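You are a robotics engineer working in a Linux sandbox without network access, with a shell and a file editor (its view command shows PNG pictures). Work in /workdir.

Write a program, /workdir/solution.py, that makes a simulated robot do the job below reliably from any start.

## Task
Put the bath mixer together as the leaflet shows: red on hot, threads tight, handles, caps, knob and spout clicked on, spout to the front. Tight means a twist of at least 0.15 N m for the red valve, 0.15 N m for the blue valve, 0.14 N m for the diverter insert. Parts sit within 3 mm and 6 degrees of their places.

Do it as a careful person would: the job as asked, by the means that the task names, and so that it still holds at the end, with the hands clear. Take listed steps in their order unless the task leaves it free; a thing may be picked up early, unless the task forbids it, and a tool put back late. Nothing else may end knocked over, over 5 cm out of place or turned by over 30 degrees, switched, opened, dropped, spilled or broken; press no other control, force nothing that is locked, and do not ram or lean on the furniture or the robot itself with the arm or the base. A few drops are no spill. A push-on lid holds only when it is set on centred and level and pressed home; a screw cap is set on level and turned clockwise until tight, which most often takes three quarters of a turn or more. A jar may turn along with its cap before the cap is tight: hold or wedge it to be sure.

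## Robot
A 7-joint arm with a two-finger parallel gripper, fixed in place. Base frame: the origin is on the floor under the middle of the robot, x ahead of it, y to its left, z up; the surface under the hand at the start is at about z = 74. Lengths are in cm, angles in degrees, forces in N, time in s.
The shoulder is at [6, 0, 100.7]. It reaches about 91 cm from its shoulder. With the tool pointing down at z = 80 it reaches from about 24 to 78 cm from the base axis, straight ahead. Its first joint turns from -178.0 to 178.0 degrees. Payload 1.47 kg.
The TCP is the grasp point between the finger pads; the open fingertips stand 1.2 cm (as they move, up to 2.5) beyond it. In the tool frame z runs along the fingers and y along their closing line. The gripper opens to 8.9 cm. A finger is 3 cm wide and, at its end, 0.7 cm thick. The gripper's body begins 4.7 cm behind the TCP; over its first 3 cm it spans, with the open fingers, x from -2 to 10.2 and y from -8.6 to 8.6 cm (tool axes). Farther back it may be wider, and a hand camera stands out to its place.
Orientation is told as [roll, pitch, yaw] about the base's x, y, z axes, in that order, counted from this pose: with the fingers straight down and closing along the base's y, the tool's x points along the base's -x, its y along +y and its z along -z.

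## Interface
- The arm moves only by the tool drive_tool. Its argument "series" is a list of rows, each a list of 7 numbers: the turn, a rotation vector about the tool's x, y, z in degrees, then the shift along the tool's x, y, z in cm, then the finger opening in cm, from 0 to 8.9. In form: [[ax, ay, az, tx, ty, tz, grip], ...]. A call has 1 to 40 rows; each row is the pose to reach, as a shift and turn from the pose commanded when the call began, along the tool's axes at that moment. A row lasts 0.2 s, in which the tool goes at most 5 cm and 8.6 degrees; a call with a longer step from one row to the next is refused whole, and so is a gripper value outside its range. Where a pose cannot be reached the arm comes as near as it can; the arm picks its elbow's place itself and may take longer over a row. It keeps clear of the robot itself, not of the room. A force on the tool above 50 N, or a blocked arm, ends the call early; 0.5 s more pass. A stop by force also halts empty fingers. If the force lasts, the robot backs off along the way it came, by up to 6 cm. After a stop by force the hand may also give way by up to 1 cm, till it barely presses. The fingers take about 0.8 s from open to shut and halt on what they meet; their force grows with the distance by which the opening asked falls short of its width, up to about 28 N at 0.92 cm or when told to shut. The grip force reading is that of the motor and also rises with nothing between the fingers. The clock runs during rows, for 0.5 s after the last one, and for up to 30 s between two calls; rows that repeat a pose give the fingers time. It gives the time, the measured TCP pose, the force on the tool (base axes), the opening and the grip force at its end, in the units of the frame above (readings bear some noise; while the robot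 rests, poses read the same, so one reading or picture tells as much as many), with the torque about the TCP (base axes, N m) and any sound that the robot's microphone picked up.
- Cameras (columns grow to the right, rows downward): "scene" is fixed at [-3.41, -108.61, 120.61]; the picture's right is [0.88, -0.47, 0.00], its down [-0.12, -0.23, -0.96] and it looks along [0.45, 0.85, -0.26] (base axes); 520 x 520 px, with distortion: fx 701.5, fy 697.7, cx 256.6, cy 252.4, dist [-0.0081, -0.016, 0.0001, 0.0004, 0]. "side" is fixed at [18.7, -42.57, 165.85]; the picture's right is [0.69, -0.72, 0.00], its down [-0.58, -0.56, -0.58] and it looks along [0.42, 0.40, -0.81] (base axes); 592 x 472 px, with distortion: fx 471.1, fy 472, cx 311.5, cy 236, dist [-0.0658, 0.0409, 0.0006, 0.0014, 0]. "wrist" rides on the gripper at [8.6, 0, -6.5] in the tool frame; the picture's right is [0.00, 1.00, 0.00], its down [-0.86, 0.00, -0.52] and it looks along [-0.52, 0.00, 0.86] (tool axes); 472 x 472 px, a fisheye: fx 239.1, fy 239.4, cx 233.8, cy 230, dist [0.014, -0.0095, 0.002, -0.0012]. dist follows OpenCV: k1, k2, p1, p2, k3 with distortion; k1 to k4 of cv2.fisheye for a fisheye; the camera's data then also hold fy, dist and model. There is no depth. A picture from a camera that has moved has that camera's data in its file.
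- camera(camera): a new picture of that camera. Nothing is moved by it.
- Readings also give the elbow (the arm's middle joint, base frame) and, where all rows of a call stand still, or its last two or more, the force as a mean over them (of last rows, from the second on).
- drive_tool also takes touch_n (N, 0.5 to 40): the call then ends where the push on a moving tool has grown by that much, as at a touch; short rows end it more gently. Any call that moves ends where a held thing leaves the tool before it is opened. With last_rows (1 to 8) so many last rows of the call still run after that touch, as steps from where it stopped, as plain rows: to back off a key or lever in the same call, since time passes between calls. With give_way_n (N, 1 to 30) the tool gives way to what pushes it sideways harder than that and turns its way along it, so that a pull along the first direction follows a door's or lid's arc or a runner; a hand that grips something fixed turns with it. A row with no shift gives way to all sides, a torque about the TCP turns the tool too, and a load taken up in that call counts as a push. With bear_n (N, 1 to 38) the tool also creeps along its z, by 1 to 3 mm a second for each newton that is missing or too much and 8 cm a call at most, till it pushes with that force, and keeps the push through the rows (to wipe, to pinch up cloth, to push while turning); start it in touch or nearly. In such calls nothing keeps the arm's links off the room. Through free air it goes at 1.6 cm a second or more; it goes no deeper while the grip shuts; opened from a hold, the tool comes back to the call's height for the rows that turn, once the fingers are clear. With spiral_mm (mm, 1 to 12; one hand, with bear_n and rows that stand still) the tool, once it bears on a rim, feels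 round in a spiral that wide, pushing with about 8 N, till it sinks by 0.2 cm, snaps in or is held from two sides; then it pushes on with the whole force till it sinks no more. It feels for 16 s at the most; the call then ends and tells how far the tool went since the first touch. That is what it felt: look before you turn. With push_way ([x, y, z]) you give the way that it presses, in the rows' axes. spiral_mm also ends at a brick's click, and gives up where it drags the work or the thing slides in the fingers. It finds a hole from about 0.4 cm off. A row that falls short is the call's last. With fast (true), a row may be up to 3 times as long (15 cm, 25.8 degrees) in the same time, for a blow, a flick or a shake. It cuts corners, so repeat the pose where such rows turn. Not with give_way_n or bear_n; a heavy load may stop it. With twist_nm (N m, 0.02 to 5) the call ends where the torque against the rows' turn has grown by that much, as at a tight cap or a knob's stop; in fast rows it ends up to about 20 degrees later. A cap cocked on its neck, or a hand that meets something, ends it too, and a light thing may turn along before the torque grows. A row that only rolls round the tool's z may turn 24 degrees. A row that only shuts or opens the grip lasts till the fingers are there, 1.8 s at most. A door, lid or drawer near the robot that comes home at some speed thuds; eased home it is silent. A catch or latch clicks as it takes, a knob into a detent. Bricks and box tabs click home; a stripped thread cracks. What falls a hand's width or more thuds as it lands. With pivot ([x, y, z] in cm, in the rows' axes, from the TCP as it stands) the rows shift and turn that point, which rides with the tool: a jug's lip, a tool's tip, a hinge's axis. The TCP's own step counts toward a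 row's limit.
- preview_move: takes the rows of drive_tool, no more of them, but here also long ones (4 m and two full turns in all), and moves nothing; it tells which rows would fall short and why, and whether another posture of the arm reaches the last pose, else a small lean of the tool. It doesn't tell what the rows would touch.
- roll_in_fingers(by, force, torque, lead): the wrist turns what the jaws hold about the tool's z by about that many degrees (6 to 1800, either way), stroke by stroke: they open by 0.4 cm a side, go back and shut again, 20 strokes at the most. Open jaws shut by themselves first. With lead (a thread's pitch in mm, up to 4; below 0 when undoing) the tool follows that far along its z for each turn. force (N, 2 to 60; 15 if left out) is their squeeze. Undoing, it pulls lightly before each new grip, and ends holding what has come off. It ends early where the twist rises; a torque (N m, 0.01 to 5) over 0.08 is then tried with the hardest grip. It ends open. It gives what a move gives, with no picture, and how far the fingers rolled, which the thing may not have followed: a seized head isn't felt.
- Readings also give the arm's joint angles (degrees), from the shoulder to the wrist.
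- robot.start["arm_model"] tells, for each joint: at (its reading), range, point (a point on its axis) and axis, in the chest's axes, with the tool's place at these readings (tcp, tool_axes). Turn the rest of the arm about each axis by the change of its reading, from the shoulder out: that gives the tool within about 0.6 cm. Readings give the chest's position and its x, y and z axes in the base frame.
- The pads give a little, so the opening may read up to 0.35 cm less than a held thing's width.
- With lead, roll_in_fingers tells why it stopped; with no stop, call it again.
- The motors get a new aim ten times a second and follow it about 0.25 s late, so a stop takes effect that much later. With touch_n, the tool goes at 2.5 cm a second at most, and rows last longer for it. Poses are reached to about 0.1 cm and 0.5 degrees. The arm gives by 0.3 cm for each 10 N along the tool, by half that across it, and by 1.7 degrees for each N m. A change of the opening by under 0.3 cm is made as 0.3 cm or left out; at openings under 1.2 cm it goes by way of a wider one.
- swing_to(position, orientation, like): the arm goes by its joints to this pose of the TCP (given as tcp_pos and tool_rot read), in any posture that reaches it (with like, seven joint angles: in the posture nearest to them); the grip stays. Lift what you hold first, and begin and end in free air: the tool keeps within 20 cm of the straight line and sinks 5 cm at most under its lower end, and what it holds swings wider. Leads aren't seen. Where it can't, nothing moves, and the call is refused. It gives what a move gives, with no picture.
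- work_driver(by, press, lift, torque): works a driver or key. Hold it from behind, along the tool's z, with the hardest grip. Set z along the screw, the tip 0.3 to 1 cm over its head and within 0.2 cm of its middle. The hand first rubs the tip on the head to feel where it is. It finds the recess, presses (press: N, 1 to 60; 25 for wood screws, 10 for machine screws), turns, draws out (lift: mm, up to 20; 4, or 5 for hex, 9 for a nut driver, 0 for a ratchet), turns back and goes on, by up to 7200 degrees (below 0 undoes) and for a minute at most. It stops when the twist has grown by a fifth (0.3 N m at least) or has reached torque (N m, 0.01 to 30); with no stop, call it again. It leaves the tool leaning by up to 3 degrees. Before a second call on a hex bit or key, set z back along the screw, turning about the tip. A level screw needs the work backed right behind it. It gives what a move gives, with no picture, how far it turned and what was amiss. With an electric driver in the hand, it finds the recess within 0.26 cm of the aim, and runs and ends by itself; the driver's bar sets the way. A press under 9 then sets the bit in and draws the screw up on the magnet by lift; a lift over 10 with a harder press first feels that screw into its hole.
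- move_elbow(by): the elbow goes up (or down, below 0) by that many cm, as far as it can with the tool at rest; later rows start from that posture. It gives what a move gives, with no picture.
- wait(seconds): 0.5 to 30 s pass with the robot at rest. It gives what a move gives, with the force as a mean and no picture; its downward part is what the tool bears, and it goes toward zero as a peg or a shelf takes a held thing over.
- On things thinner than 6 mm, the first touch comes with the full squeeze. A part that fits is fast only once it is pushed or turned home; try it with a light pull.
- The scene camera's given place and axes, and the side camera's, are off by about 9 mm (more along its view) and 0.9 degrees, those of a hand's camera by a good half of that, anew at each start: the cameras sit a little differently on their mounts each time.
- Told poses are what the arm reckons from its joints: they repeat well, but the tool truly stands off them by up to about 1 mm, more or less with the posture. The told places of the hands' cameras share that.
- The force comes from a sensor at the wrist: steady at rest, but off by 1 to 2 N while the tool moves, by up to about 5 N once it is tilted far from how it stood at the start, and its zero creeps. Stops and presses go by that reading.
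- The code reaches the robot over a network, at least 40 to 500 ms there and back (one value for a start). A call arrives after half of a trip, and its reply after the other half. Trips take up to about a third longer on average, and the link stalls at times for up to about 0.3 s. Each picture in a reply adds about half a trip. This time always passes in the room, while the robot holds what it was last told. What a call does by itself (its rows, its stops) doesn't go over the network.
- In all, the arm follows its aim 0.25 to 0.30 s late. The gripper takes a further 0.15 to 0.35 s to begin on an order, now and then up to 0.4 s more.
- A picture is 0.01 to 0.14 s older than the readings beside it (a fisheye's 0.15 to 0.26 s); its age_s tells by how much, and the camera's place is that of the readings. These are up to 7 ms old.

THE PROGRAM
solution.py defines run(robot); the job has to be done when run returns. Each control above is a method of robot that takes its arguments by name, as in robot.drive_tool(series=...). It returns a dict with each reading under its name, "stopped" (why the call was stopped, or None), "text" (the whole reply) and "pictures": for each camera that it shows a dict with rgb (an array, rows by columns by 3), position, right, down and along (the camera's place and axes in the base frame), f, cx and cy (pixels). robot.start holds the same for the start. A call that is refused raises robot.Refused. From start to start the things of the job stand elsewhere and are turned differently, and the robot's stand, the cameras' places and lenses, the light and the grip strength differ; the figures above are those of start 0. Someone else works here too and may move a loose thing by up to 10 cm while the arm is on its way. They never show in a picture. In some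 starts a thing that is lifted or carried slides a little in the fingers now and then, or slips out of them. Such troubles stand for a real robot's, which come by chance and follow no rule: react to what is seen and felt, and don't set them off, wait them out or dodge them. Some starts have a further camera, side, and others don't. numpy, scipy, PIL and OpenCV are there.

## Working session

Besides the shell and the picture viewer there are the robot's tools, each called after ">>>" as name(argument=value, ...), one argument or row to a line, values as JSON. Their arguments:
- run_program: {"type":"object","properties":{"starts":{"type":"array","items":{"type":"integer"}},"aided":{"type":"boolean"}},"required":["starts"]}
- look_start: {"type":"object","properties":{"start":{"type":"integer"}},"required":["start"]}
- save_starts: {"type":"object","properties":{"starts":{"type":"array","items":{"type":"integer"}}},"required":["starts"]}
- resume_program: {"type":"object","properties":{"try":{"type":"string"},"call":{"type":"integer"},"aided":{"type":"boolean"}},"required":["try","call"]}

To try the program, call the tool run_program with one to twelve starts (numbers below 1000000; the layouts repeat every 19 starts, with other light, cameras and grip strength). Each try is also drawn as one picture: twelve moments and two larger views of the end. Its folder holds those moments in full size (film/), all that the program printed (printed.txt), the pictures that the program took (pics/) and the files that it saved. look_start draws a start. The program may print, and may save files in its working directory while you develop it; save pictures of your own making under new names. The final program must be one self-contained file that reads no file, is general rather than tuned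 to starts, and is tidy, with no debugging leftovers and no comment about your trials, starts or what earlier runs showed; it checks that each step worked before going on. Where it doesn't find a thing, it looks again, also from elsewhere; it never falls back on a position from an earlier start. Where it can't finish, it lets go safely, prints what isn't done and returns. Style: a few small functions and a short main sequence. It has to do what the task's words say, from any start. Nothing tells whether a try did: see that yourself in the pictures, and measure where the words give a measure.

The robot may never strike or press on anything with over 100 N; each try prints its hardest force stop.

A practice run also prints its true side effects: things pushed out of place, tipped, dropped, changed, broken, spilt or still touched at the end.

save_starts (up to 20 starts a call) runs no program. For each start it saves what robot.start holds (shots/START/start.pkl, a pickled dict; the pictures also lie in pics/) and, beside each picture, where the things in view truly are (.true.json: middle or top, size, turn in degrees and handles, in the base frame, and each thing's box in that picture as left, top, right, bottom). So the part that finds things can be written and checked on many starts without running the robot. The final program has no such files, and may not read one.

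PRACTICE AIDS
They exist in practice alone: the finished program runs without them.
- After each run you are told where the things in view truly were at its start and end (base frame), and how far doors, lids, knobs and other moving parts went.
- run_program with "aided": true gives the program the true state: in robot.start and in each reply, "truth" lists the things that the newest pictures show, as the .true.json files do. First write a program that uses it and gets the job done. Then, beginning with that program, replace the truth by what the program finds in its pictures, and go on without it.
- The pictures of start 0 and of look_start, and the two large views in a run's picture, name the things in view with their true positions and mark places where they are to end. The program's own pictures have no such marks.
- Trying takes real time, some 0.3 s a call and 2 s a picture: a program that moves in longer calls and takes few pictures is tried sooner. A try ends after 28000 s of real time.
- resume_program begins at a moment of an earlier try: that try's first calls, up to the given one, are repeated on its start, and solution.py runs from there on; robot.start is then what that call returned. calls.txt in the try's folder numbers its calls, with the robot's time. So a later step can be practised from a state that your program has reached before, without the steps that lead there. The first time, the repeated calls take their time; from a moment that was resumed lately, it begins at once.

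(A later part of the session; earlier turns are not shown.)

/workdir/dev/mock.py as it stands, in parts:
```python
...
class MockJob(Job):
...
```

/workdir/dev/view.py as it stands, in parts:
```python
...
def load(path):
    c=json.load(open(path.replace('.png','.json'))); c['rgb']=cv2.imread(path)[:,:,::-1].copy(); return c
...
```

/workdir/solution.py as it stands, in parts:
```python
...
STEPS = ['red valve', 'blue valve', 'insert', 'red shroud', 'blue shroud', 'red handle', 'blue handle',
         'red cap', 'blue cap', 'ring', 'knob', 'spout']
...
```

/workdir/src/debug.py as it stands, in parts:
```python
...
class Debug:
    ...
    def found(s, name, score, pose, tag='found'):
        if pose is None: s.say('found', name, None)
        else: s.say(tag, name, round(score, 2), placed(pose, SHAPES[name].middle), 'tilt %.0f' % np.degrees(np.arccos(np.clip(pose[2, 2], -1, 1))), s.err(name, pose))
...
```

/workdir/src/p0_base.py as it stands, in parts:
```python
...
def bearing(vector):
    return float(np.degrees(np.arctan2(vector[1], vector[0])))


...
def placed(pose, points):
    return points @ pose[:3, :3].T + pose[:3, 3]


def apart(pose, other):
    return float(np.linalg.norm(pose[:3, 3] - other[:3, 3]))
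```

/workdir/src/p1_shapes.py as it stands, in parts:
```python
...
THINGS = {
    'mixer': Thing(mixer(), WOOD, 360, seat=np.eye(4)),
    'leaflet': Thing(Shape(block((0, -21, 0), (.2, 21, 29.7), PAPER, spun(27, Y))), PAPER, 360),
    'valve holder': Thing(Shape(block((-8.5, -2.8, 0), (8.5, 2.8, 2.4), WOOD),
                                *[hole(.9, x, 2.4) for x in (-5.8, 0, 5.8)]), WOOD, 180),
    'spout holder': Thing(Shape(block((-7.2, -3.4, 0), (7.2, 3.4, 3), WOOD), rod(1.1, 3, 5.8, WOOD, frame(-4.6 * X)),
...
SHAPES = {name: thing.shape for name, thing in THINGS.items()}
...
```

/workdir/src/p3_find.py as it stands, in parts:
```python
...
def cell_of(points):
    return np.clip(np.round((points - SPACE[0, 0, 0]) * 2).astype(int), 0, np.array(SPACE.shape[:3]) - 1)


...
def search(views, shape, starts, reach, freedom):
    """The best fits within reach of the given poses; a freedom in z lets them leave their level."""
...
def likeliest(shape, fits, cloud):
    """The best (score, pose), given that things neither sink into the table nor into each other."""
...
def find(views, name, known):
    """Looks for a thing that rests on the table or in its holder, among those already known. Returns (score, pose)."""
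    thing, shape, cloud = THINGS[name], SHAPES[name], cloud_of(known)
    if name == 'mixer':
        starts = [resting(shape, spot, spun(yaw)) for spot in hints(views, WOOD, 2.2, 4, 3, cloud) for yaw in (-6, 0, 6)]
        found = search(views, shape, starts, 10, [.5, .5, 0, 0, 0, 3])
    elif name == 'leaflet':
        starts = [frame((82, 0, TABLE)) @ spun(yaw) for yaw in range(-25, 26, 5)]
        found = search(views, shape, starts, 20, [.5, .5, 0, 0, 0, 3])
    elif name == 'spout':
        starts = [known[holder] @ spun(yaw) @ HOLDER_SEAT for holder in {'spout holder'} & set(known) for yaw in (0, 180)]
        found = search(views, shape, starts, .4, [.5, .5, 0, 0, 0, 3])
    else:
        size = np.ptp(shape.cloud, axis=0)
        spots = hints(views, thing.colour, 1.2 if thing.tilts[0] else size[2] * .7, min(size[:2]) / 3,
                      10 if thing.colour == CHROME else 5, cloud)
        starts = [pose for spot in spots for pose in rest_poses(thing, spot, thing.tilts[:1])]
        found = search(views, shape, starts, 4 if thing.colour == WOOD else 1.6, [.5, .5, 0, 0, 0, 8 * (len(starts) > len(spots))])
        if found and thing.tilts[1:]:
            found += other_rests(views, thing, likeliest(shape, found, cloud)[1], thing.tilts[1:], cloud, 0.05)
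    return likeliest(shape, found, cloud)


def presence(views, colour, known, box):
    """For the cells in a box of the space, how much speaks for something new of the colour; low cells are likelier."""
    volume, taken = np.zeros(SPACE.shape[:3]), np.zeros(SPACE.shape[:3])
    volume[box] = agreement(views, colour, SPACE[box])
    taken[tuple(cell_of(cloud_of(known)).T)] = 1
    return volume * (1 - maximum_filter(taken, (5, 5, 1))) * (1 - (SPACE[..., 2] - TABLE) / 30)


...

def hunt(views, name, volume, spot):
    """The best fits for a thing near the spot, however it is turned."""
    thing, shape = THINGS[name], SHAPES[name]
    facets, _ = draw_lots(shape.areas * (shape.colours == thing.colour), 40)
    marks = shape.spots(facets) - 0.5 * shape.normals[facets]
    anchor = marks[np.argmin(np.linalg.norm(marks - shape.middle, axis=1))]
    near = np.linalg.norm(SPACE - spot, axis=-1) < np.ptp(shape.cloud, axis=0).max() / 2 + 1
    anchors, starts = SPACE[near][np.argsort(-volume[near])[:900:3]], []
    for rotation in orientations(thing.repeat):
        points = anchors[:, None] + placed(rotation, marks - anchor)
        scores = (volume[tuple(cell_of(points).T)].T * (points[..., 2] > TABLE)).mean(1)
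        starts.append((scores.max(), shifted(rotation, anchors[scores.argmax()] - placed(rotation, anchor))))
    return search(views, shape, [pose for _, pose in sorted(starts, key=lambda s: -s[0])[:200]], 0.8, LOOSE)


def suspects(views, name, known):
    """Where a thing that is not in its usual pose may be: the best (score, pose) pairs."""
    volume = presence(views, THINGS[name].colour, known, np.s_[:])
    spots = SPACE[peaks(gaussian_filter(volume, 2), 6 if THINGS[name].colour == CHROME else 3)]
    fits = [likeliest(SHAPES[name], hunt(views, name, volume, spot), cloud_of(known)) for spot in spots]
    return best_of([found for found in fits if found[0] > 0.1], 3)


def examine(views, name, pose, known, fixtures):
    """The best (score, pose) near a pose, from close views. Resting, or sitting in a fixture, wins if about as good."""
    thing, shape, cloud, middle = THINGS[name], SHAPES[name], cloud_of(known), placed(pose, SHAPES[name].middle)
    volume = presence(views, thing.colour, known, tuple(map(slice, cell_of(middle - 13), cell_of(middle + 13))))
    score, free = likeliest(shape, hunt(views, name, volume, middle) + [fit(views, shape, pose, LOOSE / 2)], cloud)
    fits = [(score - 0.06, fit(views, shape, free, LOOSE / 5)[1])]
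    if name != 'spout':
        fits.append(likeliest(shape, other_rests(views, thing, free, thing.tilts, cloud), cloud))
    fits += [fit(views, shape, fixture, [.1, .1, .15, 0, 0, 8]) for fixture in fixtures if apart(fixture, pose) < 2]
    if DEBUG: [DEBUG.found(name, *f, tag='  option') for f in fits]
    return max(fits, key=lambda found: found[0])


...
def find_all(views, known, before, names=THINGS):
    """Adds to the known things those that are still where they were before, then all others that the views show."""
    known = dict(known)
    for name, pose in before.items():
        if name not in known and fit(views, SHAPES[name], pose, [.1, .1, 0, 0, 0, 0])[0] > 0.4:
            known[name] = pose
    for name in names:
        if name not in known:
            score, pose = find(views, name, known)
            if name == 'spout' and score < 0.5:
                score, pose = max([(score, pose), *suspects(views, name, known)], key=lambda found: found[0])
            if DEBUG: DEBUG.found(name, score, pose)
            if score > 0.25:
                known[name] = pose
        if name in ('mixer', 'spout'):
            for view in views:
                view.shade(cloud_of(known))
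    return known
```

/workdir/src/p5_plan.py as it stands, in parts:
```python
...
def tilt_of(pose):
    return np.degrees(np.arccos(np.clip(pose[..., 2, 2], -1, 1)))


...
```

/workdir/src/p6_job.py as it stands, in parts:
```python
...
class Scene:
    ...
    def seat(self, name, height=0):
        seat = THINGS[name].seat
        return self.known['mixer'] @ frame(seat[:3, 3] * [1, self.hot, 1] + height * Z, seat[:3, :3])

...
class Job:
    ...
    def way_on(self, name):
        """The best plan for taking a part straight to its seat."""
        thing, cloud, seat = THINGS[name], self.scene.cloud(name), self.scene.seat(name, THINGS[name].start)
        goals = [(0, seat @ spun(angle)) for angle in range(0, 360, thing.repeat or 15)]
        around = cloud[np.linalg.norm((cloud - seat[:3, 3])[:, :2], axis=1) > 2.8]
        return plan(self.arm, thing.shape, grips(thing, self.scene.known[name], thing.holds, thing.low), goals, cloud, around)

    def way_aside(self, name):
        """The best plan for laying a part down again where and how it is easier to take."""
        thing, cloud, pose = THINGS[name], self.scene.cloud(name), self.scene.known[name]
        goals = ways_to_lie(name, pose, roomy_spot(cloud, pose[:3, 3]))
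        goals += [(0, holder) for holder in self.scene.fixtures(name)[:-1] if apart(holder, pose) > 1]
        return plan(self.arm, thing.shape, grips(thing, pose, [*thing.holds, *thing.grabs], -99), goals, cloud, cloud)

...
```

```bash
cd /workdir/src; cat p5_plan.py debug.py
```

```text
# ---------------------------------------------------------------- planning grips and ways

CORNERS = np.array(list(itertools.product((0, 1), repeat=3)))
RELEASE = 1.0
PAD = np.array([(x, 0, -depth) for x in np.arange(-1.3, 1.35, .1) for depth in np.arange(.2, 2.5, .1)])


def clearance(tool, boxes, cloud, floor=TABLE):
    """The least distance, up to 3 cm, from boxes on the tool to the cloud and (but for the fingers) to the table."""
    local = (cloud - tool[:3, 3]) @ tool[:3, :3]
    local = local[((local > boxes.min((0, 1)) - 3) & (local < boxes.max((0, 1)) + 3)).all(1)]
    outside = np.maximum(np.maximum(boxes[:, :1] - local, local - boxes[:, 1:]), 0)
    lowest = placed(tool, boxes[4:, CORNERS, [0, 1, 2]])[..., 2].min() - floor
    return min(np.sqrt((outside ** 2).sum(-1).min(initial=9)), lowest - 0.5)


def awkwardness(arm, tool, opening, cloud):
    """How poor a pose of the hand is for want of room, there and straight above; infinite if it is impossible."""
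    gap = 1
    for rise in (0, 2, 5):
        gap = min(gap, clearance(shifted(tool, rise * Z), hand_boxes(opening), cloud))
        if gap < 0.15:
            return np.inf
    joints, above = arm.posture(tool, 8), arm.posture(shifted(tool, 5.5 * Z), 5)
    if joints is None or above is None or abs(joints - above).max() > 60:
        return np.inf
    return 5 * (1 - gap) ** 2 + (joints[6] / 200) ** 2


def tilt_of(pose):
    return np.degrees(np.arccos(np.clip(pose[..., 2, 2], -1, 1)))


def strain(tool):
    """The cost of a tool that does not point straight down."""
    slant = 180 - tilt_of(tool)
    return slant / 30 + (slant / 40) ** 2 + np.maximum(slant - 76, 0) / 8 + 3 * abs(tool[..., 2, 1])


def pad_places(shape, hold, lean, low):
    """How the pads can lie on a hold without meeting anything wider: costs, tool poses and the fingertips' corners."""
    axes, tip = hold.pose @ pointing(0, lean), finger_reach(hold.width)
    half, body = abs(hold.span @ pointing(0, lean)[:3, :3]), placed(np.linalg.inv(axes), shape.cloud[::3])
    wide = body[abs(abs(body[:, 1]) - hold.width / 2 - 1.2) < 1.03] + PAD[:, None]
    margin = np.minimum(-PAD[:, 2] - half[2], 1.5 - abs(PAD[:, 0]) - half[0])
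    corners = placed(axes, np.array([(x, y * (hold.width / 2 + 1.2), 0) for x in (-1.5, 1.5) for y in (-1, 1)]) - PAD[:, None])
    fits = (margin > 0.05) & (corners[..., 2].min(1) > low) & ~((abs(wide[..., 0]) < 1.88) & (wide[..., 2] < .2)).any(1)
    tools = np.tile(axes, (len(PAD), 1, 1))
    tools[:, :3, 3] = placed(axes, -PAD - tip * Z)
    costs = 2 * (1 - np.minimum(margin, 1)) ** 2 + 0.1 * abs(PAD[:, 0]) + 0.1 * abs(PAD[:, 2] + 1.1)
    return costs[fits], tools[fits], corners[fits], np.round(PAD[fits, 0] / 1.2)


def grips(thing, pose, holds, low):
    """Ways to take a thing, best first: (cost, width, the thing's pose, the tool's pose in the thing's frame)."""
    floor, found = placed(pose, thing.shape.cloud)[:, 2].min(), []
    if thing.repeat == 0 and abs(pose[2, 2]) < 0.999:
        pose = pose @ spun(bearing(-pose[2, :2]))
    copies = np.array([pose @ spun(angle) for angle in range(0, 360, thing.repeat or 15)])
    for hold, lean in itertools.product(holds, np.arange(-180, 180, 7.5)):
        strains = strain(copies @ hold.pose @ pointing(0, lean)) + 3 * (not any(hold is h for h in thing.holds))
        if strains.min() < 8:
            costs, tools, corners, zones = pad_places(thing.shape, hold, lean, low)
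            for copy, extra in zip(copies[strains < 8], strains[strains < 8]):
                free = placed(copy, corners)[..., 2].min(1, initial=999) > floor + 0.2
                for zone in set(zones[free]):
                    best = np.argmin(np.where(free & (zones == zone), costs, np.inf))
                    found.append((costs[best] + extra, hold.width, copy, tools[best]))
    return sorted(found, key=lambda grip: grip[0])


@dataclass
class Plan:
    cost: float = np.inf
    width: float = 0            # between the fingers
    opening: float = 0          # on the way down
    grip: np.ndarray = None     # the tool's pose in the thing's frame
    pose: np.ndarray = None     # of the thing, before
    goal: np.ndarray = None     # of the thing, afterwards


def plan(arm, shape, ways, goals, cloud, goal_cloud):
    """The best of the ways to take a thing and set it down at one of the goals, which are (cost, pose)."""
    best, rated, (extras, goals) = Plan(), {}, map(np.array, zip(*goals))
    for cost, width, pose, grip in ways:
        totals = cost + extras + strain(goals @ grip)
        if totals.min() > min(best.cost - 0.2, 30) or clearance(grip, hand_boxes(width)[4:], shape.cloud, -99) < 0.2:
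            continue
        extra, opening = min((extra + awkwardness(arm, pose @ grip, width + play, cloud), width + play)
                             for play, extra in ((1.6, 0), (0.9, 0.4)))
        for index in np.argsort(totals):
            if totals[index] + extra < best.cost:
                key = tuple(np.round(goals[index] @ grip * 10).ravel())
                if key not in rated:
                    rated[key] = awkwardness(arm, goals[index] @ grip, width + RELEASE, goal_cloud)
                if totals[index] + extra + rated[key] < best.cost:
                    best = Plan(totals[index] + extra + rated[key], width, opening, grip, pose, goals[index])
    return best


def roomy_spot(cloud, near):
    """A place on the table that is easy to reach, well away from the cloud and not needlessly far."""
    spots = FLOOR[(abs(np.hypot(FLOOR[..., 0], FLOOR[..., 1]) - 52) < 6) & (abs(FLOOR[..., 1]) < 38)]
    low, high = (cKDTree(cloud[cloud[:, 2] > TABLE + height, :2]).query(spots[:, :2])[0] for height in (0, 4))
    return spots[np.argmax(np.minimum(low, 9) + np.minimum(high, 22) / 3 - np.linalg.norm(spots - near, axis=1) / 30)]


def ways_to_lie(name, pose, spot):
    """(cost, pose) for laying a part on the spot: the nearer it gets to its usual way of resting, the better."""
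    thing, now, goals = THINGS[name], tilt_of(pose), []
    if name == 'spout':
        turns = [(8, spun(95, Y) @ spun(side)) for side in (90, -90)]
    else:
        usual = thing.tilts[0]
        tilts = [(0, usual), (14, now)] + [(3 + tilt / 15, tilt) for tilt in np.arange(15, 91, 7.5) if tilt < now - 30 and not usual]
        turns = [(cost, spun(tilt, Y) @ spun(spin)) for cost, tilt in tilts for spin in range(0, 360, 45 if thing.repeat else 180)]
    for cost, rotation in turns:
        lying = resting(thing.shape, np.zeros(3), rotation)
        goals += [(cost + (lying[2, 2] < .9) * abs(wrap(yaw - outward(spot))) / 30, shifted(spun(yaw) @ lying, spot))
                  for yaw in range(0, 360, 15)]
    return goals


def lifts(arm, pose, joints):
    """The pose and ever higher ones over it, drawn in toward the robot if need be, each with its joint angles."""
    found, inward = [(pose, joints)], -heading(outward(pose[:3, 3]))
    for height in (2, 4, 7, 10, 13, 17, 21):
        for shift in (0, 2, 4, 7, 11):
            lifted = shifted(pose, height * Z + min(shift, height - 2) * inward)
            joints = arm.solve(lifted, found[-1][1])
            if joints is not None and abs(joints - found[-1][1]).max() < 45 and abs(joints[6]) < 172:
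                found.append((lifted, joints))
                break
    return found


def travel(arm, goal, cloud, load=()):
    """Takes the hand, and the boxes of its load, to the goal by the lowest way that clears the cloud and small parts."""
    boxes, joints = np.array([*hand_boxes(arm.opening), *load]), arm.posture(goal)
    if joints is None:
        raise Setback('a place is out of reach')

    def clear(angles):
        tool = arm.forward(angles)[0]
        return placed(tool, boxes[:, CORNERS, [0, 1, 2]])[..., 2].min() > TABLE + 3.2 and clearance(tool, boxes, cloud) > 1.8

    ends = [[lift for lift in lifts(arm, *end) if clear(lift[1])] for end in ((arm.pose, arm.joints), (goal, joints))]
    ways = sorted(itertools.product(*ends), key=lambda way: way[0][0][2, 3] ** 9 + way[1][0][2, 3] ** 9)
    for (start, first), (end, last) in ways:
        if all(map(clear, np.linspace(first, last, int(3 + abs(last - first).max() / 4)))):
            if apart(start, arm.pose) > 0.5:
                arm.go(start)
            arm.swing(end, last)
            if apart(end, goal) > 0.5:
                arm.go(goal)
            return
    raise Setback('there is no clear way')


import pickle, sys, os, time as _time
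np.set_printoptions(precision=2, suppress=True, linewidth=200)
NAMES = {'shroud': 'chrome shroud', 'ring': 'spout ring', 'knob': 'diverter knob', 'red cap': 'red index cap', 'blue cap': 'blue index cap', 'red handle': 'red cross handle', 'blue handle': 'blue cross handle', 'insert': 'diverter insert', 'spout': 'swan spout', 'red shroud': 'chrome shroud', 'blue shroud': 'chrome shroud'}
class Debug:
    def __init__(s):
        s.n = 0; s.calls = 0; s.t = 0; s.f = open('log.txt', 'w'); s.truth = []; s.t0 = None; s.job = None; s.seen = {}
    def say(s, *a): print('%d/%.0f' % (s.calls, s.t), *a, file=s.f, flush=True)
    def note(s, r):
        s.calls += 1; s.t = r['time']; s.last = r
        if s.t0 is None: s.t0 = s.t
        if s.calls > 1800 or s.t - s.t0 > 2600: raise SystemError('watchdog')
        st = (r['stopped'] or '')
        ex = {k: v for k, v in r.items() if k not in ('stopped', 'mean force', 'text', 'time', 'tcp_pos', 'tool_rot', 'ft_force', 'torque', 'opening', 'gripper_force', 'joint angles', 'elbow', "joints allow a turn about the tool's z of", 'chest position', 'chest axes', 'truth', 'pictures', 'arm_model', 'stops so far')}
        ex = {k: v for k, v in ex.items() if not k.startswith('stopped')}
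        if ex or (st and 'as much as was asked' not in st): s.say('   reply', r['tcp_pos'], r['ft_force'], r['opening'], '' if 'as much as was asked' in st else st[:70], ex)
        print(s.calls, s.t, r['tcp_pos'], r['tool_rot'], r['ft_force'], r['opening'], r['joint angles'], st[:60], file=open('trace.txt', 'a'))
    def camera(s, robot):
        r = robot.camera(camera='wrist'); s.truth = r.get('truth') or []; s.calls += 1
        for x in s.truth:
            k = x['name']; near = [y for y in s.seen.setdefault(k, []) if np.linalg.norm(np.subtract(y['centre'], x['centre'])) < .5]
            if not near:
                if len(s.seen[k]) > ('shroud' in k) and np.linalg.norm(np.subtract(x['centre'], s.last['tcp_pos'])) > 6.5 and x['centre'][2] < 82: s.say('   NEW PLACE', k, x['centre'], 'tilt', x['tilt'])
                s.seen[k].append(x)
        return r
    def view(s, v, **more):
        c = dict(v.picture); c.update(tcp=s.last['tcp_pos'], rpy=s.last['tool_rot'], opening=v.opening, truth=s.truth, known=dict(s.job.scene.known), mount=s.job.scene.mount, done=list(s.job.scene.fixed), **more)
        pickle.dump(c, open('v%03d.pkl' % s.n, 'wb')); s.n += 1
    def err(s, name, pose):
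        c = placed(pose, SHAPES[name].middle); T = [x for x in s.truth if x['name'] == NAMES.get(name, name)]
        if not T: return ''
        x = min(T, key=lambda x: np.linalg.norm(c - x['centre']))
        return 'true-est %s tilt %s yaw %s' % (x['centre'] - c, x['tilt'], x['yaw'])
    def found(s, name, score, pose, tag='found'):
        if pose is None: s.say('found', name, None)
        else: s.say(tag, name, round(score, 2), placed(pose, SHAPES[name].middle), 'tilt %.0f' % np.degrees(np.arccos(np.clip(pose[2, 2], -1, 1))), s.err(name, pose))
    def spotted(s, name, score, pose, old): s.say('spot v%d' % (s.n - 1), round(score, 2), 'moved', (pose - old)[:3, 3], s.err(name, pose))
    def hold(s, name, hold, tag, goal=None):
        a = s.job.arm; v = View(s.camera(a.robot)['pictures']['wrist'], a.pose, a.opening); s.view(v, hold=hold, name=name, tag=tag)
        s.say(tag, 'v%d' % (s.n - 1), 'o', a.opening, s.err(name, a.pose @ hold), '' if goal is None else 'from goal %s' % (a.pose @ hold - goal)[:3, 3])
    def true(s, name):
        s.camera(s.job.arm.robot); s.say('true', [(x['centre'], x['yaw'], x['tilt']) for x in s.truth if x['name'] == NAMES.get(name, name)])
    def plan(s, tag, cost, pick, opening, put):
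        f = lambda p: '%s yaw %.0f lean %.0f roll %.0f' % (p[:3, 3], bearing(p[:3, 1]) + 90, np.degrees(np.arcsin(p[2, 0])), np.degrees(np.arcsin(p[2, 1])))
        s.say(tag, round(cost, 2), f(pick), 'open', round(opening, 1), '->', f(put))
DEBUG = Debug()
```

```bash
cd /workdir/src; cat p6_job.py
```

```text
# ---------------------------------------------------------------- the job

STEPS = ['red valve', 'blue valve', 'insert', 'red shroud', 'blue shroud', 'red handle', 'blue handle',
         'red cap', 'blue cap', 'ring', 'knob', 'spout']
LOOKOUTS = [(34, -14, -20, 20), (44, -34, 10, 25), (67, -33, -15, 25), (72, -11, 20, 30), (50, 0, -25, 15),
            (72, 11, -20, 30), (66, 33, 15, 25), (44, 34, -10, 25), (34, 14, 20, 20)]
ROUND_MIXER = [(130, -15), (100, 35), (50, 0), (0, 40), (-50, 0), (-100, 35), (-130, -15)]
ROUND_PART = [(120, 0), (40, 15), (-40, 15), (-120, 0)]


def settled(name, pose):
    return min(abs(tilt_of(pose) - tilt) for tilt in THINGS[name].tilts) < 0.5


class Scene:
    """What is known about the table, and the ways to learn more."""

    def __init__(self, arm):
        self.arm, self.known, self.fixed, self.mount, self.hot = arm, {}, ['mixer'], np.eye(4), 1

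    def others(self, name):
        return {other: pose for other, pose in self.known.items() if other != name}

    def cloud(self, without=None):
        return cloud_of(self.others(without))

    def seat(self, name, height=0):
        seat = THINGS[name].seat
        return self.known['mixer'] @ frame(seat[:3, 3] * [1, self.hot, 1] + height * Z, seat[:3, :3])

    def seated(self, name):
        return apart(self.known[name], self.seat(name, THINGS[name].start / 2)) < 0.8 and tilt_of(self.known[name]) < 7

    def fixtures(self, name):
        holder = [self.known['spout holder'] @ HOLDER_SEAT] if name == 'spout' and 'spout holder' in self.known else []
        return holder + [self.seat(name, THINGS[name].start / 2)]

    def look_from(self, goals):
        """Pictures from those of the tool poses that the hand can get to."""
        views, cloud = [], self.cloud()
        self.arm.jaws(8.9)
        for goal in goals:
            if self.arm.posture(goal) is not None and clearance(goal, hand_boxes(8.9), cloud) > 2:
                travel(self.arm, goal, cloud)
                self.arm.note(self.arm.robot.wait(seconds=0.5))
                views.append(self.arm.view())
        return views

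    def tour(self):
        order = LOOKOUTS[::-1] if self.arm.pose[1, 3] > 0 else LOOKOUTS
        return self.look_from([frame((x, y, 97)) @ pointing(outward(np.array([x, y, 0])) + yaw, lean)
                               for x, y, yaw, lean in order])

    def look_at(self, point, angles, distance):
        """Pictures of a point from all round, from farther off where there is no room."""
        goals, cloud = [], self.cloud()
        for yaw, lean in angles[::1 if self.arm.joints[6] < 0 else -1]:
            tools = [frame(point) @ pointing(outward(point) + yaw, lean + more) @ frame(-CAMERA - (distance + far) * SIGHT)
                     for far in (0, 4, 8, 12) for more in (0, 15, -15)]
            goals += [tool for tool in tools if clearance(tool, hand_boxes(8.9), cloud) > 2.5
                      and self.arm.posture(tool) is not None][:1]
        return self.look_from(goals)

    def get_bearings(self):
        """Calibrates the camera and finds the mixer and all that lies around it."""
        views = self.tour()
        self.mount = calibrate(views)
        self.known = find_all([view.develop(self.mount) for view in views], {}, {}, ['mixer', 'leaflet'])
        if 'mixer' not in self.known:
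            raise Setback('the mixer was not found')
        close = self.look_at(placed(self.known['mixer'], 6 * Z), ROUND_MIXER, 25)
        self.mount = calibrate(views + close)
        views = [view.develop(self.mount) for view in views + close]
        mixer = fit(close, SHAPES['mixer'], self.known['mixer'], [.3, .3, 0, 0, 0, 1])[1]
        if DEBUG: DEBUG.say('mixer', mixer[:3, 3], bearing(mixer[:3, 0]), 'mount', self.mount[:3, 3], turn_vector(self.mount[:3, :3]), len(close))
        self.hot, self.known = hot_side(views, mixer), find_all(views, {'mixer': mixer}, {})

    def inspect(self, name, pose):
        """Looks closely at a part that seems to be at the pose. Returns (score, pose)."""
        self.known[name] = pose
        views = self.look_at(placed(pose, SHAPES[name].middle), ROUND_PART, 21 if name == 'spout' else 17)
        del self.known[name]
        for view in views:
            view.develop(self.mount).shade(self.cloud())
        return examine(views, name, pose, self.known, self.fixtures(name))

    def locate(self, name):
        """Looks the whole table over again and then takes a close look at the likeliest places of a part."""
        views, last = [view.develop(self.mount) for view in self.tour()], self.known.get(name)
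        self.known = find_all(views, {fixed: self.known[fixed] for fixed in self.fixed}, self.others(name))
        guesses = [fit(views, SHAPES[name], pose, LOOSE / 4) for pose in (last, self.known.pop(name, None)) if pose is not None]
        for view in views:
            view.shade(self.cloud())
        found = [(0, None)]
        for _, pose in best_of(guesses + suspects(views, name, self.known), 3):
            if DEBUG: DEBUG.found(name, _, pose, 'guess')
            if max(score for score, _ in found) < 0.5:
                found.append(self.inspect(name, pose))
        self.accept(name, *max(found, key=lambda fitted: fitted[0]))

    def accept(self, name, score, pose):
        if score < 0.3:
            raise Setback('it was not found')
        self.known[name] = pose

    def spot(self, name, slack=0):
        """Corrects a part's pose by a picture from where the hand is, if it is off by more than the slack."""
        view, thing, before = self.arm.view().develop(self.mount), THINGS[name], self.known[name]
        swing = 3 * (thing.repeat > 0 or before[2, 2] ** 2 < 0.9)
        score, pose = fit([view], thing.shape, before, [.25, .25, 0, 0, 0, swing])
        if DEBUG: DEBUG.spotted(name, score, pose, before)
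        moved = np.linalg.norm(placed(pose - before, thing.shape.middle))
        if score < 0.25 or moved > 0.8:
            raise Setback('it is not where it was seen')
        if moved > slack:
            self.known[name] = pose


class Job:
    """Takes the parts, brings them to their seats and makes them fast."""

    def __init__(self, robot):
        self.arm = Arm(robot)
        self.scene = Scene(self.arm)
        self.load, self.origin = [], None

    def move(self, goal):
        travel(self.arm, goal, self.scene.cloud(), self.load if self.arm.held else [])

    def way_on(self, name):
        """The best plan for taking a part straight to its seat."""
        thing, cloud, seat = THINGS[name], self.scene.cloud(name), self.scene.seat(name, THINGS[name].start)
        goals = [(0, seat @ spun(angle)) for angle in range(0, 360, thing.repeat or 15)]
        around = cloud[np.linalg.norm((cloud - seat[:3, 3])[:, :2], axis=1) > 2.8]
        return plan(self.arm, thing.shape, grips(thing, self.scene.known[name], thing.holds, thing.low), goals, cloud, around)

    def way_aside(self, name):
        """The best plan for laying a part down again where and how it is easier to take."""
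        thing, cloud, pose = THINGS[name], self.scene.cloud(name), self.scene.known[name]
        goals = ways_to_lie(name, pose, roomy_spot(cloud, pose[:3, 3]))
        goals += [(0, holder) for holder in self.scene.fixtures(name)[:-1] if apart(holder, pose) > 1]
        return plan(self.arm, thing.shape, grips(thing, pose, [*thing.holds, *thing.grabs], -99), goals, cloud, cloud)

    def pick(self, name, way):
        """Takes a part. Returns its pose in the tool's frame."""
        arm, known = self.arm, self.scene.known
        known[name] = way.pose
        if DEBUG: DEBUG.plan('plan', way.cost, way.pose @ way.grip, way.opening, way.goal @ way.grip)
        arm.jaws(way.opening)
        self.move(shifted(way.pose @ way.grip, 5 * Z))
        self.scene.spot(name)
        arm.go(shifted(known[name] @ way.grip, 3.5 * Z))
        if not arm.feel(known[name] @ way.grip):
            raise Setback('something is in the way of the fingers')
        self.scene.spot(name, 0.4)
        arm.jaws(0)
        if abs(arm.opening - way.width) > 0.4:
            raise Setback('the fingers did not get it')
        arm.held, arm.snaps, self.origin = arm.opening, 0, arm.pose
        shift = np.linalg.inv(arm.pose)[:3, :3] @ (known.pop(name) @ way.grip - arm.pose)[:3, 3]
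        hold = shifted(np.linalg.inv(way.grip), shift * [1, 0, 1])
        if DEBUG: DEBUG.hold(name, hold, 'gripped')
        cloud = placed(hold, SHAPES[name].cloud)
        self.load = [(cloud.min(0), cloud.max(0))]
        arm.rise(4)
        return hold

    def hold_seen(self, name, hold):
        """How a long part truly hangs in the fingers."""
        view, pads = self.arm.view().develop(self.scene.mount), self.arm.pose @ frame((finger_reach(2) - 1.1) * Z)
        score, pose = fit([view], SHAPES[name], self.arm.pose @ hold, [.2, 0, .1, 2, 2, 2], axes=pads)
        if DEBUG: DEBUG.spotted(name, score, pose, self.arm.pose @ hold)
        return np.linalg.inv(self.arm.pose) @ pose if score > 0.3 else hold

    def let_go(self):
        self.arm.jaws(self.arm.opening + RELEASE)
        self.arm.rise(4.5)

    def put_down(self, tool):
        self.move(shifted(tool, 3 * Z))
        self.arm.feel(shifted(tool, -0.8 * Z))
        self.let_go()

    def set_on(self, name, hold, goal):
        """Fits the held part into its seat or holder and lets go."""
        arm, thing = self.arm, THINGS[name]
        over = shifted(goal, (thing.entry - thing.start + 1.5) * Z)
        self.move(over @ np.linalg.inv(hold))
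        if DEBUG: DEBUG.hold(name, hold, 'above')
        if name == 'spout':
            hold = self.hold_seen(name, hold)
            arm.go(over @ np.linalg.inv(hold))
        tool = goal @ np.linalg.inv(hold)
        arm.feel(shifted(tool, -0.7 * Z))
        if DEBUG: DEBUG.hold(name, hold, 'touched', goal)
        if arm.pose[2, 3] > tool[2, 3] + 0.25:
            arm.drive(np.zeros((3, 6)), bear_n=12, spiral_mm=4, push_way=(-arm.pose[2, :3]).tolist())
            arm.feel(shifted(arm.pose, -Z))
            if DEBUG: DEBUG.hold(name, hold, 'spiralled', goal)
        if arm.pose[2, 3] > tool[2, 3] + 0.85:
            raise Setback('it would not go on')
        self.let_go()
        self.scene.known[name] = goal

    def lay_aside(self, name, way):
        if way.grip is None:
            raise Setback('the hand cannot get at it')
        hold = self.pick(name, way)
        if any(apart(way.goal, holder) < 1 for holder in self.scene.fixtures(name)):
            self.set_on(name, hold, way.goal)
        else:
            self.put_down(way.goal @ np.linalg.inv(hold))
        self.scene.accept(name, *self.scene.inspect(name, way.goal))

    def hemmed_in(self, name):
        """Whether the parts that go on before this one would leave too little room to take it."""
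        scene, now = self.scene, self.scene.known
        if name not in now or apart(now[name], now['mixer']) > 18:
            return False
        scene.known = {**now, **{earlier: scene.seat(earlier) for earlier in STEPS[:STEPS.index(name)]}}
        hemmed = self.way_on(name).cost > 12 and self.way_aside(name).cost > 12
        scene.known = now
        return hemmed

    def make_room(self, name):
        if self.hemmed_in(name):
            self.lay_aside(name, self.way_aside(name))

    def bring(self, name):
        """Gets a part onto its seat, by way of a better place on the table if need be."""
        known = self.scene.known
        if name not in known:
            raise Setback('it was not found')
        if tilt_of(known[name]) > 1 and abs(tilt_of(known[name]) - THINGS[name].tilts[0]) > 1:
            self.scene.accept(name, *self.scene.inspect(name, known[name]))
        for _ in range(5):
            if self.scene.seated(name):
                return
            way = self.way_on(name)
            if way.cost > (12 if settled(name, known[name]) or name == 'spout' else 0):
                aside = self.way_aside(name)
                if aside.grip is not None or way.grip is None:
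                    self.lay_aside(name, aside)
                    continue
            return self.set_on(name, self.pick(name, way), way.goal)
        raise Setback('it cannot be taken the right way round')

    def screw(self, name):
        arm, thing = self.arm, THINGS[name]
        tool = self.scene.seat(name, thing.start + thing.holds[0].pose[2, 3] - .7 + finger_reach(2.6)) @ pointing(0)
        arm.jaws(4.2)
        self.move(shifted(tool, 4 * Z))
        if not arm.feel(tool):
            raise Setback('something is in the way of the fingers')
        for _ in range(3):
            arm.note(arm.robot.roll_in_fingers(by=1800, force=20, torque=0.3, lead=2))
            if arm.stopped:
                break
        tight = 'torque asked for' in arm.stopped
        arm.jaws(4.2)
        arm.rise(5)
        if not tight:
            raise Setback('its thread did not come tight')

    def press(self, name):
        """Feels whether a part is at its height, and presses it until it clicks if it is of that kind."""
        arm, thing, cloud = self.arm, THINGS[name], self.scene.cloud(name)
        top = np.array([-2.5 * (name == 'spout'), 0, thing.shape.cloud[:, 2].max() + finger_reach(thing.rim)])
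        tools = [frame(placed(self.scene.seat(name), top)) @ pointing(yaw) for yaw in (0, 90, -90, 45, -45)]
        around = cloud[np.linalg.norm((cloud - tools[0][:3, 3])[:, :2], axis=1) > 2.8]
        tool = min(tools, key=lambda tool: awkwardness(arm, tool, thing.rim, around))
        arm.jaws(thing.rim)
        self.move(shifted(tool, 2.5 * Z))
        there = not arm.feel(shifted(tool, -0.8 * Z))
        if DEBUG: DEBUG.say('top', round(arm.pose[2, 3] - tool[2, 3], 2), arm.snaps)
        for force in {'click': (15, 25, 35, 43, 48, 48), 'loose': (8,), 'thread': ()}[thing.joint]:
            if there and not arm.snaps:
                arm.bear_down(force)
                if DEBUG: DEBUG.say('press', force, arm.force, round(arm.pose[2, 3] - tool[2, 3], 2), arm.snaps)
        home = there and abs(arm.pose[2, 3] - tool[2, 3]) < 0.6
        arm.rise(5.5)
        if DEBUG: DEBUG.true(name)
        if not home or (thing.joint == 'click' and not arm.snaps):
            raise Setback('it is not home')

    def fit_part(self, name):
        self.bring(name)
        if THINGS[name].joint == 'thread':
            self.screw(name)
        self.press(name)
        self.scene.known[name] = self.scene.seat(name)
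        self.scene.fixed.append(name)

    def free_hand(self):
        """Lays a held part back where it came from and gets the hand up."""
        try:
            self.arm.rise(3)
            if self.arm.held:
                self.put_down(self.origin)
        except (Setback, self.arm.robot.Refused):
            self.arm.feel(shifted(self.arm.pose, -15 * Z * bool(self.arm.held)))
            self.let_go()
        self.arm.rise(3)

    def persist(self, step, name, tries):
        """Does a step on a part, looking for the part anew after each setback. Tells whether it worked."""
        for attempt in range(tries):
            try:
                if attempt:
                    self.scene.locate(name)
                step(name)
                return True
            except (Setback, self.arm.robot.Refused) as reason:
                print(f'{name}: {reason}')
                if DEBUG: DEBUG.say('!!!!', reason)
                self.free_hand()
        return False


def run(robot):
    job = Job(robot)
    if DEBUG: DEBUG.job = job
    job.scene.get_bearings()
    for name in STEPS[1:]:
        job.persist(job.make_room, name, 2)
    for name in STEPS:
        if DEBUG: DEBUG.say('=====', name)
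        if not job.persist(job.fit_part, name, 6):
            print('Not done:', ', '.join(STEPS[STEPS.index(name):]))
            break
    job.free_hand()
```

```bash
cd /workdir/dev; cat mock.py mkW.py ov.py; cat ../lg.sh; ls ../runs
```

```text
from ov import *
import ov
f = lambda p: 'y%.0f l%.0f r%.0f' % (wrap(bearing(p[:3, 1]) + 90), np.degrees(np.arcsin(p[2, 0]*.99999)), np.degrees(np.arcsin(p[2, 1]*.99999)))
class R:
    start=pickle.load(open('/workdir/shots/3/start.pkl','rb'))
    class Refused(Exception): pass
    def wait(**k): pass
class MockArm(Arm):
    width=0
    def note(s,r):
        if r: Arm.note(s,r)
    def swing(s,goal,joints): s.pose,s.joints=goal,joints
    def go(s,goal,step=3,**k):
        for a in np.linspace(0,1,6)[1:]:
            j=s.solve(frame(s.pose[:3,3]*(1-a)+a*goal[:3,3],goal[:3,:3]),s.joints)
            if j is None: print('      unreachable go',goal[:3,3]); break
            s.joints=j
        s.pose=goal; return True
    def jaws(s,o): s.opening=o or s.width; s.held=0
    def drive(s,*a,**k): pass
    def view(s): return s.pose
class MockScene(Scene):
    def spot(s,name,slack=0): pass
    def inspect(s,name,pose):
        s.known[name]=pose; th=THINGS[name]; m=placed(pose,th.shape.middle); n=len(s.look_at(m,ROUND_PART,21 if name=='spout' else 17)); del s.known[name]
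        if n<3: print('      only',n,'views',name)
        t=tilt_of(pose)
        if name!='spout' and not settled(name,pose) and m[2]<77 and getattr(s,'laid',0):
            t2=0 if t<40 else min([x for x in th.tilts if 0<x<120]or[0],key=lambda x:abs(x-t)); pose=resting(th.shape,np.array([m[0],m[1],74]),spun(bearing(pose[:3,2]))@spun(t2,Y))
        return 1,pose
class MockJob(Job):
    def __init__(s,known):
        Job.__init__(s,R); s.arm=MockArm(R); s.scene=MockScene(s.arm); s.scene.known=known; s.out=[]; s.home()
    def home(s): s.arm.held=0; s.arm.pose=frame((50,0,100))@pointing(0); s.arm.joints=s.arm.posture(s.arm.pose)
    def pick(s,name,way):
        s.scene.laid=1; s.arm.width=way.width; s.out.append('[%.1f w%.1f %s>%s t%.0f>%.0f]'%(way.cost,way.width,f(way.pose@way.grip),f(way.goal@way.grip),tilt_of(way.pose),tilt_of(way.goal))); return Job.pick(s,name,way)
    def hold_seen(s,name,hold): return hold
    def press(s,name):
        try: Job.press(s,name)
        except Setback as e:
            if 'not home' not in str(e): raise
    def screw(s,name): s.arm.jaws(4.2); s.move(s.scene.seat(name,8)@pointing(0))
def one(job,name,quiet=False,tag=''):
    t=time.time(); job.out=[]; msg=''; job.scene.laid=0
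    try: job.fit_part(name)
    except Setback as e: msg='FAIL '+str(e); job.scene.known[name]=job.scene.seat(name); job.home()
    if msg or len(job.out)>1 or not quiet or time.time()-t>15: print('  ',tag,name,'%.0fs'%(time.time()-t),*job.out,msg,flush=True)
def play(known,quiet=True):
    job=MockJob(known); t=time.time()
    n=len(job.scene.look_at(placed(known['mixer'],6*Z),ROUND_MIXER,25)),len(job.scene.tour())
    if n!=(7,9): print('   views',n)
    for name in STEPS[1:]:
        try: job.make_room(name)
        except Setback as e: print('   room FAIL',name,e)
    if job.out or time.time()-t>25: print('   room %.0fs'%(time.time()-t),*job.out)
    for name in STEPS:
        if name in job.scene.known: one(job,name,quiet)
if __name__=='__main__':
    for s in map(int,sys.argv[2:]): print(s); play(pickle.load(open('W/W%d.pkl'%s,'rb')),quiet=sys.argv[1]=='q')
from ov import *
for s in map(int,sys.argv[1:]):
    d=[x for x in ('016_start%d'%s,'019_start%d'%s) if os.path.exists('/workdir/runs/'+x)][0]
    C=rund(d); V=[mk(c) for c in C[:10]]; m=calibrate(V); V=[v.develop(m) for v in V]; T=truths(V); t=time.time()
    W=find_all(V,{},{}); out='%d hot %d '%(s,hot_side(V,W['mixer']))
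    for k in THINGS:
        if k not in W: out+='| %s MISSING'%k; continue
        c=placed(W[k],SHAPES[k].middle); e=[(np.linalg.norm((c-x['centre'])[:2]),x['tilt']) for x in T if kind(x)==k or kind(x)=='shroud' and 'shroud' in k]
        if e and (min(e)[0]>(3.2 if k=='leaflet' else .4) or k!='leaflet' and abs(min(e)[1]-tilt_of(W[k]))>6): out+='| %s e%.1f t%.0f/%d'%(k,min(e)[0],tilt_of(W[k]),min(e)[1])
    print(out,round(time.time()-t),flush=True); pickle.dump(W,open('W/W%d.pkl'%s,'wb'))
import sys,glob,pickle,os,time
DEBUG=False
for f in sorted(glob.glob('/workdir/src/p[0-6]*.py')): exec(compile(open(f).read(),f,'exec'))
np.set_printoptions(precision=2, suppress=True, linewidth=170)
from view import save
DOWN=np.diag([-1.,1,-1])
def rund(d): return [pickle.load(open(f,'rb')) for f in sorted(glob.glob('/workdir/runs/'+d+'/v*.pkl'))]
def mk(c): return View(c,frame(c['tcp'],Rotation.from_euler('xyz',c['rpy'],degrees=True).as_matrix()@DOWN),c.get('opening',8.87))
def views(d,n=99):
    V=[mk(c) for c in rund(d)]; f='/tmp/mount_%s.npy'%d
    if not os.path.exists(f): np.save(f,calibrate(V[:n]))
    m=np.load(f); return [v.develop(m) for v in V]
def crop(v,name,pose,size=None,px=380,draw=True):
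    sh=SHAPES[name] if isinstance(name,str) else name; t=placed(pose,sh.middle); eye=v.pose[:3,3]; d=unit(t-eye); size=size or np.linalg.norm(np.ptp(sh.cloud,axis=0))*1.05
    r=np.cross(d,Z); r=unit(r) if np.linalg.norm(r)>.2 else unit(np.cross(d,X)); dn=np.cross(d,r)
    u=(np.arange(px)+.5)/px*size-size/2; P=t+u[None,:,None]*r+u[:,None,None]*dn; m=v.pixels(P)
    im=cv2.remap(v.picture['rgb'],m[...,0].astype(np.float32),m[...,1].astype(np.float32),cv2.INTER_CUBIC).copy()
    if draw:
        e=placed(np.linalg.inv(pose),eye); face=((e-sh.facets.mean(1))*sh.normals).sum(1)>0; l,rr=face[sh.sides.T]
        act=(l!=rr)|(l&rr&sh.sharp); E=placed(pose,sh.edges[act])-eye; E=E/np.maximum(E@d,.1)[...,None]*np.linalg.norm(t-eye)
        q=(np.stack([E@r,E@dn],-1)+size/2)/size*px-.5; ov=im.copy()
        cv2.polylines(ov,list((q*16).astype(np.int32)),False,(0,255,0),1,cv2.LINE_AA,4); im=cv2.addWeighted(im,.45,ov,.55,0)
    return im
def lying(c,yaw,name):
    p=frame(c)@spun(yaw)@spun(90,Y); return p@frame(-SHAPES[name].middle)
def truths(V):
    T={}
    for v in V:
        for x in v.picture.get('truth') or []: T[(x['name'],tuple(x['centre']))]=x
    return list(T.values())
S12=(0,1,2,4,5,6,7,8,9,10,11,12)
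NAMES={'chrome shroud':'shroud','spout ring':'ring','diverter knob':'knob','red index cap':'red cap','blue index cap':'blue cap','red cross handle':'red handle','blue cross handle':'blue handle','diverter insert':'insert','swan spout':'spout'}
def kind(x): return NAMES.get(x['name'],x['name'])
#!/bin/bash
# lg.sh dir [from-regex] [n]
grep -v " found \| calib " /workdir/runs/$1/log.txt | sed "s/stopped in row [0-9]*: the force on the tool changed.*tool got//; s/'stopped in row [0-9]*': '[^']*',* *//" | grep -v "reply.* {}$" | sed 's/true-est/e/; s/  */ /g' | cut -c1-200 | awk -v p="${2:-.}" 'f||$0~p{f=1;print}' | head -${3:-400}
002_start3
003_start3
005_start3
006_start3
007_start3
008_start3
009_start3
010_start3
011_start3
012_start3
013_start3
014_start3
015_start3
016_start0
016_start1
016_start10
016_start11
016_start12
016_start2
016_start4
016_start5
016_start6
016_start7
016_start8
016_start9
017_start24
017_start43
017_start5
017_start62
018_start0
018_start1
018_start2
018_start5
018_start6
018_start7
019_start0
019_start10
019_start13
019_start14
019_start15
019_start16
019_start17
019_start18
019_start2
019_start3
019_start5
019_start7
020_start5
021_start19
021_start21
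021_start22
021_start24
021_start26
021_start27
021_start29
021_start32
021_start33
021_start35
021_start36
021_start37
```

```bash
cd /workdir/src; python3 - <<'E'
s=open('p3_find.py').read()
s=s.replace("""            if name == 'spout' and score < 0.5:
                score, pose = max([(score, pose), *suspects(views, name, known)], key=lambda found: found[0])
""","")
s=s.replace("""        found = search(views, shape, starts, .4, [.5, .5, 0, 0, 0, 3])
""","""        found = search(views, shape, starts, .4, [.5, .5, 0, 0, 0, 3])
        if found and likeliest(shape, found, cloud)[0] < 0.5:
            found += hunt(views, name, known, placed(known['spout holder'], 4 * Z))
""")
s=s.replace('''def hunt(views, name, volume, spot):
    """The best fits for a thing near the spot, however it is turned."""
    thing, shape = THINGS[name], SHAPES[name]
''','''def hunt(views, name, known, spot):
    """The best fits for a thing near the spot, however it is turned."""
    thing, shape = THINGS[name], SHAPES[name]
    volume = presence(views, thing.colour, known, tuple(map(slice, cell_of(spot - 15), cell_of(spot + 15))))
''')
s=s.replace("hunt(views, name, volume, spot), cloud_of","hunt(views, name, known, spot), cloud_of")
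s=s.replace("""    volume = presence(views, thing.colour, known, tuple(map(slice, cell_of(middle - 13), cell_of(middle + 13))))
    score, free = likeliest(shape, hunt(views, name, volume, middle)""","""    score, free = likeliest(shape, hunt(views, name, known, middle)""")
open('p3_find.py','w').write(s)
E
cd ../dev; export OMP_NUM_THREADS=1 OPENBLAS_NUM_THREADS=1; (python3 mkW.py 9 4 > /tmp/a.txt 2>&1 & python3 mkW.py 12 7 >/tmp/b.txt 2>&1; wait); cat /tmp/a.txt /tmp/b.txt
```

```text
9 hot 1  20
4 hot 1  19
12 hot 1  20
7 hot 1  19
```

```bash
cd /workdir/dev; export OMP_NUM_THREADS=1 OPENBLAS_NUM_THREADS=1; (timeout 560 python3 mock.py q 4 9 12 8 0 1 2 3 5 > /tmp/a.txt 2>&1 & timeout 560 python3 mock.py q 13 6 7 10 11 14 15 16 17 18 >/tmp/b.txt 2>&1; wait); cat /tmp/a.txt /tmp/b.txt
```

```text
4
   room 34s
    insert 13s [5.1 w2.5 y24 l25 r14>y30 l0 r0 t65>90] [7.6 w2.5 y30 l-22 r0>y-0 l67 r0 t90>0] 
    spout 23s [9.5 w2.0 y-99 l-11 r-21>y-90 l-45 r0 t39>0] [0.1 w2.0 y-0 l0 r0>y-0 l0 r0 t0>0] 
9
12
8
   room 38s [2.0 w3.9 y0 l7 r0>y15 l7 r0 t0>0]
    blue handle 18s FAIL the hand cannot get at it
0
    insert 17s [8.7 w0.6 y-26 l0 r0>y-30 l0 r0 t90>90] [7.6 w2.5 y-30 l-22 r0>y-0 l67 r0 t90>0] 
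1
2
3
    insert 9s [4.8 w1.3 y66 l0 r0>y30 l0 r0 t90>90] [7.6 w2.5 y30 l-30 r0>y0 l60 r0 t90>0] 
5
13
    red valve 18s [9.0 w1.6 y54 l7 r-15>y-165 l7 r-0 t90>90] [7.1 w2.6 y15 l-15 r0>y15 l75 r0 t90>0] 
    insert 8s [4.9 w4.1 y13 l0 r-0>y-60 l0 r-0 t90>90] [7.6 w2.5 y30 l-22 r0>y0 l67 r0 t90>0] 
6
7
10
    red valve 4s [1.2 w2.6 y-57 l0 r0>y45 l0 r0 t90>90] [7.1 w2.6 y45 l-15 r0>y-15 l75 r0 t90>0] 
11
14
    red valve 7s [0.9 w2.6 y-25 l7 r0>y45 l7 r0 t90>90] [7.1 w2.6 y45 l-15 r0>y15 l75 r0 t90>0] 
    insert 12s [2.5 w2.5 y-61 l0 r-15>y45 l0 r0 t90>90] [7.6 w2.5 y45 l-22 r0>y0 l67 r0 t90>0] 
15
16
    knob 31s [4.5 w2.4 y30 l37 r0>y15 l37 r0 t0>0] 
17
    insert 16s [6.8 w1.3 y-106 l7 r0>y30 l7 r0 t90>90] [7.6 w2.5 y30 l-22 r0>y0 l67 r0 t90>0] 
18
```

```bash
cd /workdir/dev; export OMP_NUM_THREADS=1 OPENBLAS_NUM_THREADS=1; cat > t14.py <<'E'
from mock import *
W=pickle.load(open('W/W8.pkl','rb'))
for k,p in W.items(): print(k,p[:3,3],round(bearing(p[:3,0])),round(tilt_of(p)))
job=MockJob(W)
for name in STEPS[1:]:
    if apart(W[name],W['mixer'])<20:
        sc=job.scene; now=sc.known
        print(name,'now',job.way_on(name).cost,job.way_aside(name).cost)
        sc.known={**now, **{e: sc.seat(e) for e in STEPS[:STEPS.index(name)]}}
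        print(name,'later',job.way_on(name).cost,job.way_aside(name).cost); sc.known=now
E
python3 t14.py; ls ../shots/8/pics ../shots/8
```

```text
mixer [ 66.95 -10.9   74.  ] 0 0
leaflet [ 86.13 -11.18  74.  ] -8 0
valve holder [63.97  9.07 74.  ] 0 0
spout holder [ 65.72 -30.49  74.  ] -12 0
spout [ 69.44 -31.23  75.  ] -11 0
red valve [80.43  6.8  75.2 ] -168 90
red handle [ 58.48 -43.13  74.  ] 45 0
red cap [ 53.86 -18.95  74.  ] 0 0
red shroud [66.39 16.64 74.  ] 0 0
blue valve [47.45 18.44 75.2 ] 90 90
blue handle [ 78.15 -36.02  74.  ] 43 0
blue cap [ 48.65 -22.44  74.  ] 0 0
blue shroud [57.3  21.61 74.  ] 0 0
insert [50.98 -3.21 75.25] -122 90
ring [ 78.73 -12.34  74.  ] 0 0
knob [54.18 31.93 74.  ] 0 0
insert now 7.273695680262485 0.4811487285940731
insert later 7.666677062999881 0.4811487285940731
red cap now 1.2618642504515967 0.3424790092116639
red cap later 1.268932835092566 0.3424790092116639
ring now 2.0653372502714156 1.9730787573733073
ring later inf inf
../shots/8:
pics
start.pkl

../shots/8/pics:
000_scene.json
000_scene.png
000_scene.true.json
000_side.json
000_side.png
000_side.true.json
000_wrist.json
000_wrist.png
000_wrist.true.json
```

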